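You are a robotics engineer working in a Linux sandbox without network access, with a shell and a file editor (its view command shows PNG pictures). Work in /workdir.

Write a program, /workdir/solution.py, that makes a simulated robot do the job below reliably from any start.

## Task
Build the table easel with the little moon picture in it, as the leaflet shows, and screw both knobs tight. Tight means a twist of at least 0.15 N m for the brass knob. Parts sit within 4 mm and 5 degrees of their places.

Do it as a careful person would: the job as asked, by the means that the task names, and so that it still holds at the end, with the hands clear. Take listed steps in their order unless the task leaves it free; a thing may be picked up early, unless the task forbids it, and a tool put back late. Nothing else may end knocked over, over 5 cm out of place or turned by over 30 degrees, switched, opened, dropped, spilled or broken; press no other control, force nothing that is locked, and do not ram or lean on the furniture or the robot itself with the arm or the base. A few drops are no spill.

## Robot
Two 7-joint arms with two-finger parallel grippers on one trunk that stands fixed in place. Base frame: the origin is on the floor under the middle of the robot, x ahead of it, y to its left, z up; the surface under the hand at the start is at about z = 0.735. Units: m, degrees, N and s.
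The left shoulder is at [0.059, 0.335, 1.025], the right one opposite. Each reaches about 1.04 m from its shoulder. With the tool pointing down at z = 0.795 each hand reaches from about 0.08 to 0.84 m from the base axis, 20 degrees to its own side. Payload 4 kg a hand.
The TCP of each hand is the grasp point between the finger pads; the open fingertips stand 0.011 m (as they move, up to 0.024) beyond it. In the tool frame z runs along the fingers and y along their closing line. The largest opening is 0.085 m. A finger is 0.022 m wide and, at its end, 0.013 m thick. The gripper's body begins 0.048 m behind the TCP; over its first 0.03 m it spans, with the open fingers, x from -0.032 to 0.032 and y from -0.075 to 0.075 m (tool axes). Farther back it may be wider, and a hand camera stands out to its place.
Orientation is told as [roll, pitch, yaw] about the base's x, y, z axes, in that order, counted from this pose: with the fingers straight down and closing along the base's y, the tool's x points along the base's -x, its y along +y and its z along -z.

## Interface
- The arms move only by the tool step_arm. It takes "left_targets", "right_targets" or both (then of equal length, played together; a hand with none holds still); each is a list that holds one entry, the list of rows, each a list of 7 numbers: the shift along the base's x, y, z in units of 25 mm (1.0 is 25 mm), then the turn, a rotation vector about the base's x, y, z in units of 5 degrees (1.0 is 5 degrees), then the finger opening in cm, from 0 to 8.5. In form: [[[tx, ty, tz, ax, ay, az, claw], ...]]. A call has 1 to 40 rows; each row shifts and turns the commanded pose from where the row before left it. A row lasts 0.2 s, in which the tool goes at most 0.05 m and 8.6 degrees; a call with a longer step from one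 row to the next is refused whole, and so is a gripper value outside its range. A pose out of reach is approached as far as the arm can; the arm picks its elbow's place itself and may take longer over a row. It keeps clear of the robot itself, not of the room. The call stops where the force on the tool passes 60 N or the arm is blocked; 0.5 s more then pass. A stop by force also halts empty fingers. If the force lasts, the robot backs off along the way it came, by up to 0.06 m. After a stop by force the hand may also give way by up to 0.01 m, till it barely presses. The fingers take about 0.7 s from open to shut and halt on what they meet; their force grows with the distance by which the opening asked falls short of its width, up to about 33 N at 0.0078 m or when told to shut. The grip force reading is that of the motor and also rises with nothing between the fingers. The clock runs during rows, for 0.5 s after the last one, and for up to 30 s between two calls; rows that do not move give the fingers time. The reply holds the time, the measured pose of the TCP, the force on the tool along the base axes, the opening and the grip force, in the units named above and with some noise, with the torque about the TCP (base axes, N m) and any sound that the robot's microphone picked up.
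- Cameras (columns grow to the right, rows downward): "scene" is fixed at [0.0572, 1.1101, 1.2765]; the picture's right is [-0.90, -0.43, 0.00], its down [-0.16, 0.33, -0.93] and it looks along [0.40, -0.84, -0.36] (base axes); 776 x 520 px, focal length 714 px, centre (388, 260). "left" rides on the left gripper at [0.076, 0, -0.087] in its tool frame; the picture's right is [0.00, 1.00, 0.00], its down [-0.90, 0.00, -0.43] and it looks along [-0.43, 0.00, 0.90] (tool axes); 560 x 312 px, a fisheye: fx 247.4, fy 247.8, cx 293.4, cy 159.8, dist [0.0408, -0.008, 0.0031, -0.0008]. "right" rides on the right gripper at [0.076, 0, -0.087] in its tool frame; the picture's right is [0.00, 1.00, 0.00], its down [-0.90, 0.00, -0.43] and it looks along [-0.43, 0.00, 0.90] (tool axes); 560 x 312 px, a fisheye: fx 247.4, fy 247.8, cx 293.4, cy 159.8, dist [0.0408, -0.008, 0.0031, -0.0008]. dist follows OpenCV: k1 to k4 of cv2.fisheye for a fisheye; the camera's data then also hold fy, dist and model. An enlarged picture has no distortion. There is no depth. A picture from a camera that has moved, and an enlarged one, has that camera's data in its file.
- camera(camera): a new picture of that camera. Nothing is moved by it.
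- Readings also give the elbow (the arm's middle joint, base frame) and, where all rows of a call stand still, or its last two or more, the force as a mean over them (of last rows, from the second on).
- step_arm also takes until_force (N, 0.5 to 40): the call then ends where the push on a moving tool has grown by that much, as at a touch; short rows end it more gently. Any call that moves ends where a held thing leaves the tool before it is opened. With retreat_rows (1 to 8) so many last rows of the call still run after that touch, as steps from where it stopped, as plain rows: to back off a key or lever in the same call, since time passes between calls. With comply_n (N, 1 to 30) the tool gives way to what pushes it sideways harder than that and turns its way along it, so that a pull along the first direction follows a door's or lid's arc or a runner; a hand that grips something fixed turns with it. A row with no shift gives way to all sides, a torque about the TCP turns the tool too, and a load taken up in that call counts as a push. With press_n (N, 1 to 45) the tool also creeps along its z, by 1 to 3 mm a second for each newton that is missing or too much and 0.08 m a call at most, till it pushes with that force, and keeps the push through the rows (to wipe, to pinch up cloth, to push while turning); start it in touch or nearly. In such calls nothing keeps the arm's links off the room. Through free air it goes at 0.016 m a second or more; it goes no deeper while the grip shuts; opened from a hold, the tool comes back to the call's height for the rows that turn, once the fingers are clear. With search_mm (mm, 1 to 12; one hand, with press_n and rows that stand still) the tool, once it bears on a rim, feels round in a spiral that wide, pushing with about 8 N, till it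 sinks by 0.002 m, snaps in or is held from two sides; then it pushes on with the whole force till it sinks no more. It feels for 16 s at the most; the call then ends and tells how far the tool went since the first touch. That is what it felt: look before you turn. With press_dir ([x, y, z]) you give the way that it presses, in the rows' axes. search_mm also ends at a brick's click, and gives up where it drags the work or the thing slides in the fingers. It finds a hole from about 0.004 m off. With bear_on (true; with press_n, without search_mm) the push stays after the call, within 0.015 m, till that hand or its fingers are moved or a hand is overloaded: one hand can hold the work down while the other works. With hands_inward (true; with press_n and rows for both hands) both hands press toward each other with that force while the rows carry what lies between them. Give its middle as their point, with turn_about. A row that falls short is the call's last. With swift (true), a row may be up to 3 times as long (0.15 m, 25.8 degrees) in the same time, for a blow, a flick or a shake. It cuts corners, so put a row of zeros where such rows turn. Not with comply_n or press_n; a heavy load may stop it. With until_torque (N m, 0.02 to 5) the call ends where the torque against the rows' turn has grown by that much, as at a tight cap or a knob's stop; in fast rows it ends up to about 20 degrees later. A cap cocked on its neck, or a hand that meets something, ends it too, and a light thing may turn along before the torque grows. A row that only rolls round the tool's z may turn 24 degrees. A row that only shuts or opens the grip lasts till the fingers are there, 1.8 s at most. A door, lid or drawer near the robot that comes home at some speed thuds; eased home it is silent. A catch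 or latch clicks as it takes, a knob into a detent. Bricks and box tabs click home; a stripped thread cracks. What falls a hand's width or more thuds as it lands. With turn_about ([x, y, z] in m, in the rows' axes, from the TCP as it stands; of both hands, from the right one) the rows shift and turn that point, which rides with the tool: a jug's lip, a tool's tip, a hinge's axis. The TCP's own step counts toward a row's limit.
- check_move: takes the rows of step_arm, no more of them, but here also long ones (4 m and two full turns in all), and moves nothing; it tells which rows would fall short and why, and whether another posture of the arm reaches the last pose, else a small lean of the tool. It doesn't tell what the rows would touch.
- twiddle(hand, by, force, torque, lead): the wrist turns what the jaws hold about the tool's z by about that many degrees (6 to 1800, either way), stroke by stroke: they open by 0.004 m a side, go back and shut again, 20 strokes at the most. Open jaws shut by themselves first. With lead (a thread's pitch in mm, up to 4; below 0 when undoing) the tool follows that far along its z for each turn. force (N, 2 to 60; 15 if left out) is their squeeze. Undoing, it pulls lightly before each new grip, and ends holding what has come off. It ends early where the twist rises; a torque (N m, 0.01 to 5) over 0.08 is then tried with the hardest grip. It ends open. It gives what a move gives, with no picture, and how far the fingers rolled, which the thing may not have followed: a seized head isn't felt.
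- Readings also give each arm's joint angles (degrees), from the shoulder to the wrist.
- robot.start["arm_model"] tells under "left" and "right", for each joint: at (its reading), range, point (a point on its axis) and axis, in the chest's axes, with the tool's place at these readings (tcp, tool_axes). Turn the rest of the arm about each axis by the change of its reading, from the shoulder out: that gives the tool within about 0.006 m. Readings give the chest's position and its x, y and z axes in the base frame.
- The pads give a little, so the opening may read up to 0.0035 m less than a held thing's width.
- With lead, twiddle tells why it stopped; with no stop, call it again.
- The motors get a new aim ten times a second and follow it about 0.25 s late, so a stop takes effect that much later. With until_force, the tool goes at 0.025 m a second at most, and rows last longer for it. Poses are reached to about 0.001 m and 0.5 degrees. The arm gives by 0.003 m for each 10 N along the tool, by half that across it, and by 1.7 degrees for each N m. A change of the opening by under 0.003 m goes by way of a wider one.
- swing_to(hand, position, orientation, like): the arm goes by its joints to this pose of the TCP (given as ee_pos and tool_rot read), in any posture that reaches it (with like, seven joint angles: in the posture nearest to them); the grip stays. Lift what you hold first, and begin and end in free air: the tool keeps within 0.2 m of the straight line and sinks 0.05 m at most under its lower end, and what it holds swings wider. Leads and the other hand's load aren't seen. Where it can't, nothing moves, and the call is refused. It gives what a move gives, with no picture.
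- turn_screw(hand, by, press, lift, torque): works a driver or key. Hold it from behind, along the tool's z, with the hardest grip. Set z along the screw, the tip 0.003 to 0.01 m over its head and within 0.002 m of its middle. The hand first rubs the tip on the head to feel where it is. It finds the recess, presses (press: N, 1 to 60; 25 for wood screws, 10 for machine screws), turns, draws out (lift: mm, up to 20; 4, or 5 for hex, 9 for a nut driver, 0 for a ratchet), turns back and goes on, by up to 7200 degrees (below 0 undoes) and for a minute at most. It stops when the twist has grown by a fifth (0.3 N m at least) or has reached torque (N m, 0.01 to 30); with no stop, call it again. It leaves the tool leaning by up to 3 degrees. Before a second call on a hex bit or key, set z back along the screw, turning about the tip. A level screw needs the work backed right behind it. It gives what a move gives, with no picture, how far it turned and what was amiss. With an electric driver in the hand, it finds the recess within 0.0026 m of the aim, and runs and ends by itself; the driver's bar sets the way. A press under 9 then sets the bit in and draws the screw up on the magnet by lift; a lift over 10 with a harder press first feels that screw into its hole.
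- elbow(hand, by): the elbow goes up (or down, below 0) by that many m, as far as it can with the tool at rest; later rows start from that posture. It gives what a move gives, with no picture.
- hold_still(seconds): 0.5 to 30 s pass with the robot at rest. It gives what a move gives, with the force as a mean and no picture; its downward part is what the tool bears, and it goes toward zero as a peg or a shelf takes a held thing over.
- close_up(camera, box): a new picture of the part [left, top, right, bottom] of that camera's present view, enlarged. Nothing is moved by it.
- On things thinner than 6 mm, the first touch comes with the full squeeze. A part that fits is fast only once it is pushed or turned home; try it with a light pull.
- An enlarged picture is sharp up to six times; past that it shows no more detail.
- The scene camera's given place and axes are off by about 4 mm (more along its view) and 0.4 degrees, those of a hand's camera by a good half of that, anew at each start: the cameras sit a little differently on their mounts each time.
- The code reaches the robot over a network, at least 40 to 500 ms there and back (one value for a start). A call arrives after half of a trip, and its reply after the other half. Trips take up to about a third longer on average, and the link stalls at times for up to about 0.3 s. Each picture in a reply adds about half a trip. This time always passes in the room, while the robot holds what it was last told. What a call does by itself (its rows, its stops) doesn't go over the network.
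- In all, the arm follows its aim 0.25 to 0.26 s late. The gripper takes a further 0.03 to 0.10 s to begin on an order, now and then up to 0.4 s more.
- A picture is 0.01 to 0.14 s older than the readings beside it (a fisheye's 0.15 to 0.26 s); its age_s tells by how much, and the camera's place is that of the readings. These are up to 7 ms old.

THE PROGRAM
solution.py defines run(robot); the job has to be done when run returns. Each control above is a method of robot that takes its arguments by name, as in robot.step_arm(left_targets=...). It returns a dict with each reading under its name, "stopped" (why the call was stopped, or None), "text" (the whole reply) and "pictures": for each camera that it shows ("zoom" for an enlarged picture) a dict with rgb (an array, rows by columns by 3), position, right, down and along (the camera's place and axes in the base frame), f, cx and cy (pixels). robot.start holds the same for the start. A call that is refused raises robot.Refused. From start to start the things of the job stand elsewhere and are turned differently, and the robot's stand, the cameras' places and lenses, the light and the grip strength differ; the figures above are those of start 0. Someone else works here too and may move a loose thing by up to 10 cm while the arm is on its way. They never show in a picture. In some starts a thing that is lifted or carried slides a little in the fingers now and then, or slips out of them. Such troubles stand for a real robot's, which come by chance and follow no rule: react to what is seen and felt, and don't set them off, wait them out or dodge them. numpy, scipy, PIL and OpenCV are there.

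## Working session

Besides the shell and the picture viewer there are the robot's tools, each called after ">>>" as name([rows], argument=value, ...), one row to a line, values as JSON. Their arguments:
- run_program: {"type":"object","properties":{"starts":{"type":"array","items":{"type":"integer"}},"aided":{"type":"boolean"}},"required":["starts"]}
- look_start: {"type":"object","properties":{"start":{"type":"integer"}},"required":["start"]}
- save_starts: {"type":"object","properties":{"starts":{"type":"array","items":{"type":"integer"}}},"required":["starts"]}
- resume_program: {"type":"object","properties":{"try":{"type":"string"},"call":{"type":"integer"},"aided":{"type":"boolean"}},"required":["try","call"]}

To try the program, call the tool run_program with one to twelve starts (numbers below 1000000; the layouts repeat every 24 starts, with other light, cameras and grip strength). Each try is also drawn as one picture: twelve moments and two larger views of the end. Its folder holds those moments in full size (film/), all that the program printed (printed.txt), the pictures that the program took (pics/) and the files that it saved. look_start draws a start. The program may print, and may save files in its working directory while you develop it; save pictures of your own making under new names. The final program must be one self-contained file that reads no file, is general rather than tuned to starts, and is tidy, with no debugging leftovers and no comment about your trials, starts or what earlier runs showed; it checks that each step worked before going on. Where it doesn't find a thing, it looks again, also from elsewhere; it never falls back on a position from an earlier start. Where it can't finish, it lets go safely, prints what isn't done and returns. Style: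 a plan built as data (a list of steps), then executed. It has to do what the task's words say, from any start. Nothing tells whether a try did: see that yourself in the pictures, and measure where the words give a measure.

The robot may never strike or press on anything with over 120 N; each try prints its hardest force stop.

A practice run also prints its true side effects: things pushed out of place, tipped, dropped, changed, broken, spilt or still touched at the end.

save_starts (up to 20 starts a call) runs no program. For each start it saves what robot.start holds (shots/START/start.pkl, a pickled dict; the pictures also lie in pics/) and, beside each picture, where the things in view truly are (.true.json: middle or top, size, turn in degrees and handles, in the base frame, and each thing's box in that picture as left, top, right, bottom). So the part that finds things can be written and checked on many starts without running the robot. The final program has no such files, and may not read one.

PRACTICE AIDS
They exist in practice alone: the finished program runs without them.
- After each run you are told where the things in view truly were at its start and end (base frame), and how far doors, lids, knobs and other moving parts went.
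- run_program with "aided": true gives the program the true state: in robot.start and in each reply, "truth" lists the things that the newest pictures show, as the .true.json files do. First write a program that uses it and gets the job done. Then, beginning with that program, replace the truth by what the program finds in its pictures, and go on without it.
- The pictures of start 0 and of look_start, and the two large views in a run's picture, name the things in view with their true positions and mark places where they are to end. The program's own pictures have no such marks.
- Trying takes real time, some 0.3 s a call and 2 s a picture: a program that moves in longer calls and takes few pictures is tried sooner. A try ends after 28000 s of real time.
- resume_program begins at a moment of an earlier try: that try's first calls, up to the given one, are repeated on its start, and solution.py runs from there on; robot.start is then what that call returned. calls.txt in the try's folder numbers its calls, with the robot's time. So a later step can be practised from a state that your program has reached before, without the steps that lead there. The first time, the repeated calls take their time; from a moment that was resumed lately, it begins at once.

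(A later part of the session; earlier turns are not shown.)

```bash
cd /workdir; python3 dev/tw.py 026_start25 026_start30 026_start36 026_start37 026_start39 2>&1 | sed -E 's#/[0-9]+\.[0-9]/[0-9]+##g' | cut -c1-330 | head -70
```

```text
026_start25

== 9 screw the first knob tight call 310 cpu106 [266] [259] [261] [261] [260] [260] [260] [62S-0.06]
   367 press z45.8: 0.19 0.20 0.23 0.20 0.17 0.12 0.13 0.01
   379 press z42.3: 0.16
   384 press z43.5: 0.21 0.19 0.14
   391 press z42.7: 0.02 [8S-0.10]
   402 press z43.9: 0.23 0.23 0.19 0.17
   410 press z42.1: 0.13
   415 press z41.1:
   419 press z41.1: [17S-0.03]
   428 press z44.8: 0.14 0.22 0.30 0.25
!! TROUBLE the knob does not sit in its place screw_tight/confirm
== 9 screw the first knob tight call 441 cpu112
!! TROUBLE the knob is not in sight screw_tight/review/search_table
== 9 screw the first knob tight call 459 cpu121
!! TROUBLE the knob is not in sight screw_tight/review/search_table
== 9 screw the first knob tight call 479 cpu132
!! TROUBLE the knob is not in sight screw_tight/review/search_table
== 9 screw the first knob tight call 502 cpu142
!! TROUBLE the knob is not in sight screw_tight/review/search_table
026_start30

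== 9 screw the first knob tight call 366 cpu99 [281] [275] [275] [275] [275] [275] [258S-0.12]
   417 press z45.9: 0.20 0.19 0.21 0.18 0.14 0.08
   428 press z40.9:
   432 press z41.2:
   436 press z41.1: [10S-0.07]
   445 press z43.7: 0.26 0.23
   451 press z42.1:
   455 press z42.3:
   459 press z42.2: [4S-0.07]
   468 press z41.8:
   472 press z41.7:
   476 press z41.8:
   480 press z41.5: [7S-0.09]
   488 press z43.2: 0.19
   493 press z42.3: 0.28
   498 press z41.6:
   502 press z41.1: [10S0.02]
   511 press z43.0: 0.12 0.17 0.25
   518 press z42.9: 0.30 0.11 0.22 0.00 -0.00 0.03 0.08 0.04 0.04 0.10 0.07 0.04 0.05
!! TROUBLE the knob is not between the fingers screw_tight/run_down/regrip
== 9 screw the first knob tight call 538 cpu101
!! TROUBLE the easel is no longer where it was screw_tight
== 9 screw the first knob tight call 544 cpu102 [3S-0.16]
   569 press z47.3: -0.01 0.14 0.26 0.23 0.19 0.09
   579 press z41.9:
   583 press z41.6:
   587 press z41.7: [7S-0.08]
   596 press z42.6: 0.25
   601 press z41.3:
   605 press z41.3:
   609 press z42.6: 0.16 [14S-0.06]
   619 press z43.0: 0.28
   624 press z41.7:
   628 press z41.2:
   632 press z41.3: [5S-0.05]
   641 press z42.0: 0.11
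   646 press z41.6:
   650 press z41.3:
   654 press z41.2: [7S-0.07]
   662 press z42.7: 0.30 0.37
!! TROUBLE the knob does not sit in its place screw_tight/confirm
== 9 screw the first knob tight call 673 cpu110
!! TROUBLE the knob is not in sight screw_tight/review/search_table
== 9 screw the first knob tight call 691 cpu119
!! TROUBLE the knob is not in sight screw_tight/review/search_table
026_start36
```

```bash
cd /workdir; python3 dev/tw.py 026_start25 026_start30 026_start36 026_start37 026_start39 025_start27 025_start28 025_start31 025_start35 2>&1 | grep -A2 -E "^== .*\[|^02" | grep -v "^--" | grep -v TROUBLE | sed -E 's#/[0-9]+\.[0-9]/#/#g' | cut -c1-230 | head -60; ls runs/026_start39 | grep -v -E "^cp|pkl"; dev/tr.sh 026_start25 362 376 190
```

```text
026_start25

== 9 screw the first knob tight call 310 cpu106 [266] [259] [261] [261] [260] [260] [260] [62S-0.06]
   367 press z45.8: 0.19/45 0.20/45 0.23/45 0.20/44 0.17/43 0.12/43 0.13/42 0.01/41
   379 press z42.3: 0.16/41
026_start30

== 9 screw the first knob tight call 366 cpu99 [281] [275] [275] [275] [275] [275] [258S-0.12]
   417 press z45.9: 0.20/46 0.19/46 0.21/45 0.18/44 0.14/44 0.08/42
   428 press z40.9:
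== 9 screw the first knob tight call 544 cpu102 [3S-0.16]
   569 press z47.3: -0.01/46 0.14/45 0.26/44 0.23/43 0.19/43 0.09/42
   579 press z41.9:
026_start36

== 9 screw the first knob tight call 357 cpu96 [274] [257] [256] [256] [256] [256] [256] [96S-0.02]
   414 press z46.3: 0.16/46 0.20/46 0.20/45 0.22/44 0.14/44 0.13/43 0.11/42
   425 press z43.1: 0.11/42
026_start37

== 9 screw the first knob tight call 336 cpu122 [267] [256] [255] [256] [256] [256] [255] [91S-0.05]
   391 press z45.5: 0.11/45 0.03/44 0.11/44 0.18/43 0.26/43 0.24/43
026_start39

== 9 screw the first knob tight call 312 cpu90 [267] [256] [256] [257] [257] [257] [255] [88S-0.00]
   370 press z45.6: 0.18/46 0.18/46 0.24/46 0.30/46 0.29/45
== 11 screw the second knob tight call 436 cpu101 [273] [255] [256] [256] [256] [255] [256] [84S-0.08]
   491 press z45.2: 0.23/45 0.23/45 0.32/45 0.39/45
025_start27

== 9 screw the first knob tight call 451 cpu96 [86] [51] [0] [0] [0] [0] [0] [0] [0]
   522 press z45.3:
   528 press z45.4:
025_start28

025_start31

025_start35

calls.txt
film.png
printed.txt
solution.py
trace.txt
362 t791.2 R n3 p[374.5 -68.0 946.0] r[-7.0 -7.4 22.1] F[-0.6 0.3 -0.4] T[0.01 0.02 0.0] w25.4   <run_down/regrip>
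363 t793.6 {until_torque: 0.1}  R n27 p[374.2 -68.8 945.9] r[3.1 -9.6 -40.8] F[-0.8 0.3 0.3] T[0.0 0.03 -0.06] w25.3 STOP[row 7 (right hand): the torque grew by the amount asked]  <run_down/
364 t794.4 R n1 p[374.2 -68.7 945.9] r[3.1 -9.7 -40.8] F[0.9 -0.4 -0.2] T[0.04 0.02 -0.07] w25.3   <tighten/regrip>
365 t795.5 R n1 p[374.2 -68.7 945.9] r[3.1 -9.6 -40.5] F[0.2 0.3 0.0] T[-0.03 0.0 0.0] w37.0   <regrip/set_claw>
366 t797.0 R n3 p[374.1 -68.9 946.0] r[3.1 -9.7 -40.5] F[-0.2 -0.7 -0.4] T[-0.04 -0.02 0.02] w25.3   <tighten/regrip>
367 t798.9 {press_n: 10}  R n6 p[374.3 -68.6 945.8] r[3.2 -9.9 -40.6] F[-1.6 -2.0 11.3] T[-0.04 0.0 -0.03] w25.3   <run_down/tighten>
368 t799.8 {press_n: 10}  R n1 p[374.5 -69.0 945.3] r[4.1 -9.4 -48.1] F[-4.0 -2.9 8.5] T[-0.08 0.06 0.18] w25.3   <tighten/roll>
369 t800.7 {press_n: 10}  R n1 p[374.0 -69.0 945.1] r[5.1 -9.1 -52.2] F[-2.7 -2.1 9.9] T[-0.02 0.01 0.2] w25.3   <tighten/roll>
370 t801.5 {press_n: 10}  R n1 p[374.2 -69.0 944.9] r[5.6 -8.9 -56.3] F[-2.6 -2.6 8.8] T[-0.09 0.07 0.21] w25.3   <tighten/roll>
371 t802.4 {press_n: 10}  R n1 p[374.5 -68.9 944.2] r[6.2 -8.4 -60.2] F[-2.7 -1.4 7.8] T[-0.04 0.05 0.19] w25.6   <tighten/roll>
372 t803.3 {press_n: 10}  R n1 p[374.6 -69.0 943.4] r[6.7 -7.8 -64.1] F[-2.9 -1.7 8.1] T[-0.03 0.05 0.16] w26.1   <tighten/roll>
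373 t804.2 {press_n: 10}  R n1 p[374.9 -68.9 942.7] r[7.2 -7.2 -68.5] F[-2.4 -2.3 8.5] T[-0.03 -0.01 0.12] w26.1   <tighten/roll>
374 t805.0 {press_n: 10}  R n1 p[374.6 -69.0 941.8] r[7.8 -6.7 -72.3] F[-1.9 -1.4 7.9] T[-0.01 0.02 0.13] w26.1   <tighten/roll>
375 t805.9 {press_n: 10}  R n1 p[375.0 -68.6 941.3] r[8.4 -6.1 -76.6] F[-2.0 -0.9 7.7] T[0.02 -0.01 0.01] w25.7   <tighten/roll>
376 t806.8 R n1 p[374.8 -68.5 941.3] r[8.3 -6.1 -76.6] F[-0.9 -0.3 3.2] T[0.0 -0.04 0.06] w25.7   <tighten/regrip>
```

```bash
cd /workdir; ls; wc -l src/*; cat src/10_geometry.py src/20_shapes.py
```

```text
__pycache__
build.sh
dev
pics
runs
shots
solution.py
src
start0
   168 src/10_geometry.py
   213 src/20_shapes.py
   270 src/25_vision.py
   226 src/30_arms.py
   344 src/40_workplace.py
   356 src/50_handling.py
   203 src/60_finding.py
   319 src/70_mounting.py
   156 src/80_plan.py
  2255 total
"""Build the table easel with the moon picture in it and screw both knobs tight.

The hand cameras find every part by fitting its edges; each move is simulated for reach and
clearance before it is made. PLAN, at the end of the file, lists the steps.
Units are metres, degrees and newtons; a pose is a 4 x 4 matrix in the base frame.
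"""
import copy
import functools
import itertools
from collections import Counter, namedtuple
from contextlib import contextmanager

import cv2
import numpy as np
from scipy.spatial.transform import Rotation

MM = 0.001
X, Y, Z = np.eye(3)
TABLE_Z = 0.735


class Trouble(Exception):
    """A step did not work out; it may be tried again."""


def first(results):
    """The first result that is one, or None."""
    return next(filter(None, results), None)


# ---------------------------------------------------------------- geometry

def unit(v):
    return v / (np.linalg.norm(v, axis=-1, keepdims=True) + 1e-12)


def cross(a, b):
    return a[..., [1, 2, 0]] * b[..., [2, 0, 1]] - a[..., [2, 0, 1]] * b[..., [1, 2, 0]]


def wrap(angle):
    return (angle + 180.0) % 360.0 - 180.0


def rodrigues(vector):
    return cv2.Rodrigues(np.asarray(vector, float))[0]


def rotation_vector(matrix):
    return Rotation.from_matrix(matrix[:3, :3]).as_rotvec()


def frame(position=(0, 0, 0), axes=None):
    pose = np.eye(4)
    pose[:3, 3] = position
    if axes is not None:
        pose[:3, :3] = axes
    return pose


def shift(x=0.0, y=0.0, z=0.0):
    return frame((x, y, z))


def spin(axis, angle):
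    return frame(axes=rodrigues(np.radians(angle) * axis))


def inverse(pose):
    return frame(-pose[:3, 3] @ pose[:3, :3], pose[:3, :3].T)


def apply(pose, points):
    return np.asarray(points) @ pose[:3, :3].T + pose[:3, 3]


def on_table(x, y, yaw):
    return shift(x, y, TABLE_Z) @ spin(Z, yaw)


def heading(direction):
    return np.degrees(np.arctan2(direction[1], direction[0]))


def distance(a, b):
    return np.linalg.norm(a[:3, 3] - b[:3, 3])


def angle_between(a, b):
    return np.degrees(np.arccos(np.clip(((a[:3, :3] * b[:3, :3]).sum() - 1) / 2, -1, 1)))


def tilt_between(a, b):
    """The angle between two directions."""
    return np.degrees(np.arccos(np.clip(a @ b, -1, 1)))


def about(point, change):
    """The same change of pose, with its turn made about a point."""
    return frame(point) @ change @ frame(-np.asarray(point))


def tipping(a, b):
    """The least turn that brings one direction onto another."""
    return spin(unit(cross(a, b)), tilt_between(a, b))


class Boxes:
    """A set of oriented boxes, for clearance and for lines of sight."""

    def __init__(self, poses=(), halves=()):
        self.poses = np.reshape(np.asarray(poses, float), (-1, 4, 4))
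        self.halves = np.reshape(np.asarray(halves, float), (-1, 3))

    @classmethod
    def spans(cls, *spans):
        """Boxes along the axes, each given as (x0, x1, y0, y1, z0, z1) in mm."""
        ends = np.reshape(np.array(spans, float), (-1, 3, 2)) * MM
        return cls([frame(middle) for middle in ends.mean(2)], np.abs(ends[..., 1] - ends[..., 0]) / 2)

    @classmethod
    def join(cls, sets):
        sets = [cls(), *sets]
        return cls(np.concatenate([s.poses for s in sets]), np.concatenate([s.halves for s in sets]))

    def __add__(self, other):
        return Boxes.join([self, other])

    def at(self, pose):
        return Boxes(pose @ self.poses, self.halves)

    def grown(self, by):
        return Boxes(self.poses, np.maximum(self.halves + by, 1e-5))

    def corners(self):
        signs = np.array(list(itertools.product((-1, 1), repeat=3)))
        local = signs * self.halves[:, None]
        return local @ self.poses[:, :3, :3].transpose(0, 2, 1) + self.poses[:, None, :3, 3]

    def gap(self, other, enough=0.05):
        """The least separation of the two sets, below 0 where they overlap, at most `enough`."""
        offset = self.poses[None, :, :3, 3] - other.poses[:, None, :3, 3]
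        outside = np.maximum(np.abs(offset @ other.poses[:, :3, :3]) - other.halves[:, None], 0)
        j, i = np.nonzero(outside ** 2 @ np.ones(3) < (np.linalg.norm(self.halves, axis=1) + enough) ** 2)
        if not len(i):
            return enough
        a, b = self.poses[i, :3, :3].transpose(0, 2, 1), other.poses[j, :3, :3].transpose(0, 2, 1)
        crossed = cross(a[:, :, None], b[:, None]).reshape(-1, 9, 3)
        crossed = np.where(np.linalg.norm(crossed, axis=2, keepdims=True) > 1e-3, unit(crossed), a[:, :1])
        axes = np.concatenate([a, b, crossed], axis=1).transpose(0, 2, 1)
        apart = (np.abs(offset[j, i][:, None] @ axes) - self.halves[i][:, None] @ np.abs(a @ axes)
                 - other.halves[j][:, None] @ np.abs(b @ axes))
        return min(enough, apart[:, 0].max(1).min())

    def contain(self, points):
        local = (points[None] - self.poses[:, None, :3, 3]) @ self.poses[:, :3, :3]
        return (np.abs(local) < self.halves[:, None]).all(2).any(0)

    def hide(self, points, eye):
        """For each point, whether a box lies between it and the eye."""
        axes = self.poses[:, :3, :3]
        start = (points[None] - self.poses[:, None, :3, 3]) @ axes
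        way = (eye - points)[None] @ axes + 1e-12
        low, high = (-self.halves[:, None] - start) / way, (self.halves[:, None] - start) / way
        enter, leave = np.minimum(low, high).max(2), np.maximum(low, high).min(2)
        return ((enter < leave) & (leave > 0) & (enter < 1)).any(0)


# ---------------------------------------------------------------- the parts and their edges

GRAZING = 0.12
SEAT = shift(z=0.0495) @ spin(X, -10)
MAST_X = (-0.05, 0.05)
MAST_LENGTH = 0.158
STUD_LENGTH = 0.022
SOCKET_DEPTH = 0.035
PLATE = 0.012
ALL_ROUND = range(0, 360, 30)


def edge(a, b, one, other, rounding=0.0, count=None):
    """Samples along an edge: point, tangent, the normals of both faces, and (rounding, 0, 0)."""
    count = count or max(2, round(np.sqrt(np.linalg.norm(b - a) / MM)))
    return np.array([[a + (b - a) * (k + 1) / (count + 1), unit(b - a), one, other, rounding * X]
                     for k in range(count)])


def box_edges(boxes, rounding=0.0):
    """The outer edges of a set of boxes."""
    found = []
    for pose, half in zip(boxes.poses, boxes.halves):
        for k, s, t in itertools.product(range(3), (-1, 1), (-1, 1)):
            along, one, other = np.roll(pose[:3, :3].T, -k, axis=0)
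            length, out, up = np.roll(half, -k)
            middle = pose[:3, 3] + s * out * one + t * up * other
            found.append(edge(middle - length * along, middle + length * along, s * one, t * other, rounding * MM))
    found = np.concatenate(found)
    aside = 0.3 * MM * (found[:, 2] - found[:, 3])
    return found[~(boxes.contain(found[:, 0] + aside) | boxes.contain(found[:, 0] - aside))]


def figure(pose, corners, count=None):
    """The rim of a hole or a painted figure in the xy plane of a pose; corners in mm."""
    points, normal = apply(pose, np.c_[corners, np.zeros(len(corners))] * MM), pose[:3, 2]
    return np.concatenate([edge(a, b, normal, normal, count=count) for a, b in zip(points, np.roll(points, 1, 0))])


def square(pose, side):
    return figure(pose, np.array([(-1, -1), (1, -1), (1, 1), (-1, 1)]) * side / 2)


def circle(pose, radius, count=16):
    angles = np.arange(count) * 2 * np.pi / count
    return figure(pose, np.c_[np.cos(angles), np.sin(angles)] * radius / np.cos(np.pi / count), 1)


def turned(rings, count=48):
    """Samples on a smooth round surface; a ring is (radius, height, tilt of its normal)."""
    found = []
    for (radius, height, tilt), angle in itertools.product(rings, np.arange(count) * 2 * np.pi / count):
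        outward = np.array([np.cos(angle), np.sin(angle), 0])
        normal = outward * np.cos(np.radians(tilt)) + Z * np.sin(np.radians(tilt))
        found.append([(radius * outward + height * Z) * MM, 0 * X, normal, normal, 0 * X])
    return np.array(found)


def pale_wood(hue, saturation, brightness):
    return ((hue > 20) & (hue < 80) & (saturation > 0.13)) | (brightness > 1.3)


def dark_wood(hue, saturation, brightness):
    return (hue < 32) & (saturation > 0.13)


def brass(hue, saturation, brightness):
    return (hue > 32) & (hue < 60) & (saturation > 0.5)


class Shape:
    """A rigid thing: its boxes, edges and colour, and its broad piece that shows from above.

    `rests` are the ways it can lie, each with the number of quarter turns that bring it to the first, its
    usual one. After any of the `spins` about its z it looks the same.
    """

    def __init__(self, name, boxes, edges, colour=None, rests=((0, np.eye(4)),), spins=(0,), inset=0.9):
        self.name, self.boxes, self.edges = name, boxes, np.concatenate(edges)
        self.colour, self.rests, self.spins = colour, rests, spins
        self.rest, self.top = rests[0][1], (self, np.eye(4))
        self.inner = boxes.grown(-inset * MM)
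        self.core = (self.inner.corners()[0] + self.inner.poses[0, :3, 3]) / 2
        self.middle, self.lengthwise = self.core.mean(0), np.eye(3)[boxes.halves[0].argmax()]

    def laid(self, pose):
        """The nearest way to rest on the table: its number of quarter turns, and the pose."""
        turns, rest = max(((turns, rest @ spin(Z, angle)) for turns, rest in self.rests for angle in self.spins),
                          key=lambda way: way[1][2, :3] @ pose[2, :3] - 0.01 * abs(TABLE_Z + way[1][2, 3] - pose[2, 3]))
        level = pose @ about(self.middle, tipping(rest[2, :3], pose[2, :3]))
        return turns, shift(z=TABLE_Z + rest[2, 3] - level[2, 3]) @ level

    def near(self, a, b, metres, degrees):
        """Whether two poses of the thing are about the same."""
        turn = tilt_between(a[:3, 2], b[:3, 2]) if len(self.spins) > 1 else angle_between(a, b)
        return turn < degrees and np.linalg.norm(apply(a, self.middle) - apply(b, self.middle)) < metres

    def lies_flat(self, pose):
        return self.near(pose, self.laid(pose)[1], 2 * MM, 4)

    def carrying(self, riders):
        """This shape with others fixed to it, each given with its pose in this one's frame."""
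        whole = copy.copy(self)
        for shape, pose in riders:
            edges = shape.edges.copy()
            edges[:, :4] = edges[:, :4] @ pose[:3, :3].T
            edges[:, 0] += pose[:3, 3]
            whole.edges = np.concatenate([whole.edges, edges])
            whole.boxes, whole.inner = whole.boxes + shape.boxes.at(pose), whole.inner + shape.inner.at(pose)
            if shape.boxes.halves[0, 0] > 0.05 and pose[2, 3] > whole.top[1][2, 3]:
                whole.top = shape, pose
        return whole

    def outline(self, eye):
        """Points and tangents of the edges that show from an eye, in the thing's own frame."""
        points, tangents, one, other, rounding = self.edges.transpose(1, 0, 2)
        sight = unit(eye - points)
        facing = np.array([(one * sight).sum(1), (other * sight).sum(1)])
        smooth = ~tangents.any(1)
        shown = np.where(smooth, np.abs(facing[0] - 0.02) < 0.07, facing.max(0) > GRAZING)
        tangents = np.where(smooth[:, None], unit(np.cross(one, sight)), tangents)
        rim = unit(np.cross(tangents, sight))
        rim *= np.sign((rim * (one + other)).sum(1, keepdims=True))
        bulge = np.where(facing.min(0)[:, None] < GRAZING, rim, unit(one + other))
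        points = points + rounding[:, :1] * (bulge - one - other)
        shown[shown] = ~self.inner.hide(points[shown], eye)
        return points[shown], tangents[shown]


def resting(boxes, *ways):
    """Rests on the table, from their numbers of quarter turns and their orientations."""
    return [(turns, shift(z=-boxes.at(turn).corners()[..., 2].min()) @ turn) for turns, turn in ways]


def slat_rests(boxes, overturned):
    """A slat is righted by way of standing it on one end."""
    return resting(boxes, (0, np.eye(4)), (2, spin(X, overturned)), (2, spin(X, 90)), (2, spin(X, -90)),
                   (1, spin(Y, 90)), (1, spin(Y, -90)))


def base_shape():
    block = Boxes.spans((-75, 75, -17, 17, -40, 0)).at(SEAT)
    feet = Boxes.spans((-79, -53, -49, 81, 0, 11), (53, 79, -49, 81, 0, 11))
    bevels = box_edges(feet, 2.2)
    sockets = [square(SEAT @ shift(x), 14.4) for x in MAST_X]
    return Shape('base', block + feet, [box_edges(block), bevels[bevels[:, 0, 2] > MM], *sockets], pale_wood)


def mast_shape():
    wood, stud = Boxes.spans((-7, 7, -7, 7, 0, 158)), Boxes.spans((-2.5, 2.5, -2.5, 2.5, 158, 180))
    edges = box_edges(wood, 2.0)
    edges[edges[:, 1, 2] != 0, 4] = 0
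    thread = turned([(3, height, 0) for height in range(161, 175, 3)])
    return Shape('mast', wood + stud, [edges, thread], pale_wood, resting(wood, (0, spin(Y, 90))), (0, 90, 180, 270))


def ledge_shape():
    boxes = Boxes.spans((-85, 85, -29, 14, 0, 12), (-85, 85, -29, -24, 12, 18))
    holes = [square(shift(x, 0, PLATE), 15.2) for x in MAST_X]
    return Shape('ledge', boxes, [box_edges(boxes), *holes], dark_wood, slat_rests(boxes, 189))


def bar_shape():
    boxes = Boxes.spans((-70, 70, -29, 14, 6, 18), (-70, 70, -29, -24, 0, 6), (-70, 70, 9, 14, 0, 6))
    holes = [circle(shift(x, 0, 0.018), 4) for x in MAST_X]
    return Shape('top bar', boxes, [box_edges(boxes), *holes], pale_wood, slat_rests(boxes, 180))


def picture_shape(thickness=15.0, moon_radii=(11.9, 16.4)):
    boxes = Boxes.spans((-75, 75, -thickness / 2, thickness / 2, 0, 110))
    moon = [circle(shift(-0.042, -0.0075, 0.0812) @ spin(X, 90), radius) for radius in moon_radii]
    return Shape('picture', boxes, [box_edges(boxes), *moon], rests=[(0, shift(z=0.008))] + resting(
        boxes, (0, np.eye(4)), (1, spin(X, -90)), (1, spin(X, 90))))


def holder_shape():
    boxes = Boxes.spans((-40, 40, -35, 35, 0, 8), (-40, 40, -18, -9, 8, 30), (-40, 40, 9, 18, 8, 30))
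    return Shape('picture holder', boxes, [box_edges(boxes)])


def knob_shape():
    side = [(12.6, height, 0) for height in (2, 5, 8, 11)]
    dome = [(12.6 * np.cos(a), 12 + 6 * np.sin(a), np.degrees(np.arctan2(12.6 * np.sin(a), 6 * np.cos(a))))
            for a in np.radians((2, 5, 9, 14, 20, 28, 38, 50, 65))]
    foot = circle(np.eye(4), 12.6, 24)
    foot[:, 2], foot[:, 3] = unit(foot[:, 0]), -Z
    rests = (0, np.eye(4)), (1, shift(z=0.0128) @ spin(Y, 90)), (2, shift(z=0.018) @ spin(Y, 180))
    return Shape('knob', Boxes.spans((-12, 12, -12, 12, 0, 18)), [turned(side + dome), foot], brass, rests,
                 ALL_ROUND, inset=3.5)


def leaflet_shape():
    face = spin(X, -29.5) @ spin(X, 90)
    boxes = Boxes.spans((-210, 210, 0, 302, -5, 0)).at(face) + Boxes.spans(
        (-210, 210, 150, 193, 0, 262), (-210, 210, 100, 150, 0, 170), (-210, 210, 50, 100, 0, 82))
    panels = [figure(face, [(x, y), (x + 101, y), (x + 101, y + 132), (x, y + 132)], 4)
              for x in (-202, -101, 0, 101) for y in (9, 141)]
    border = figure(face, [(-210, 0), (210, 0), (210, 302), (-210, 302)], 20)
    return Shape('leaflet', boxes, [border, *panels])


def table_shape():
    """The table's top, from its front edge on, with the wall and the window sill behind it."""
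    boxes = Boxes.spans((0, 440, -900, 1200, -60, 0), (440, 600, -900, 1200, -60, 1200),
                        (372, 440, -900, 1200, 108, 146))
    return Shape('table', boxes, [edge(-0.4 * Y, 0.5 * Y, Z, -X, count=90)])


BASE, MAST, LEDGE, BAR = base_shape(), mast_shape(), ledge_shape(), bar_shape()
PICTURE, HOLDER, KNOB = picture_shape(), holder_shape(), knob_shape()
LEAFLET, TABLE = leaflet_shape(), table_shape()
```

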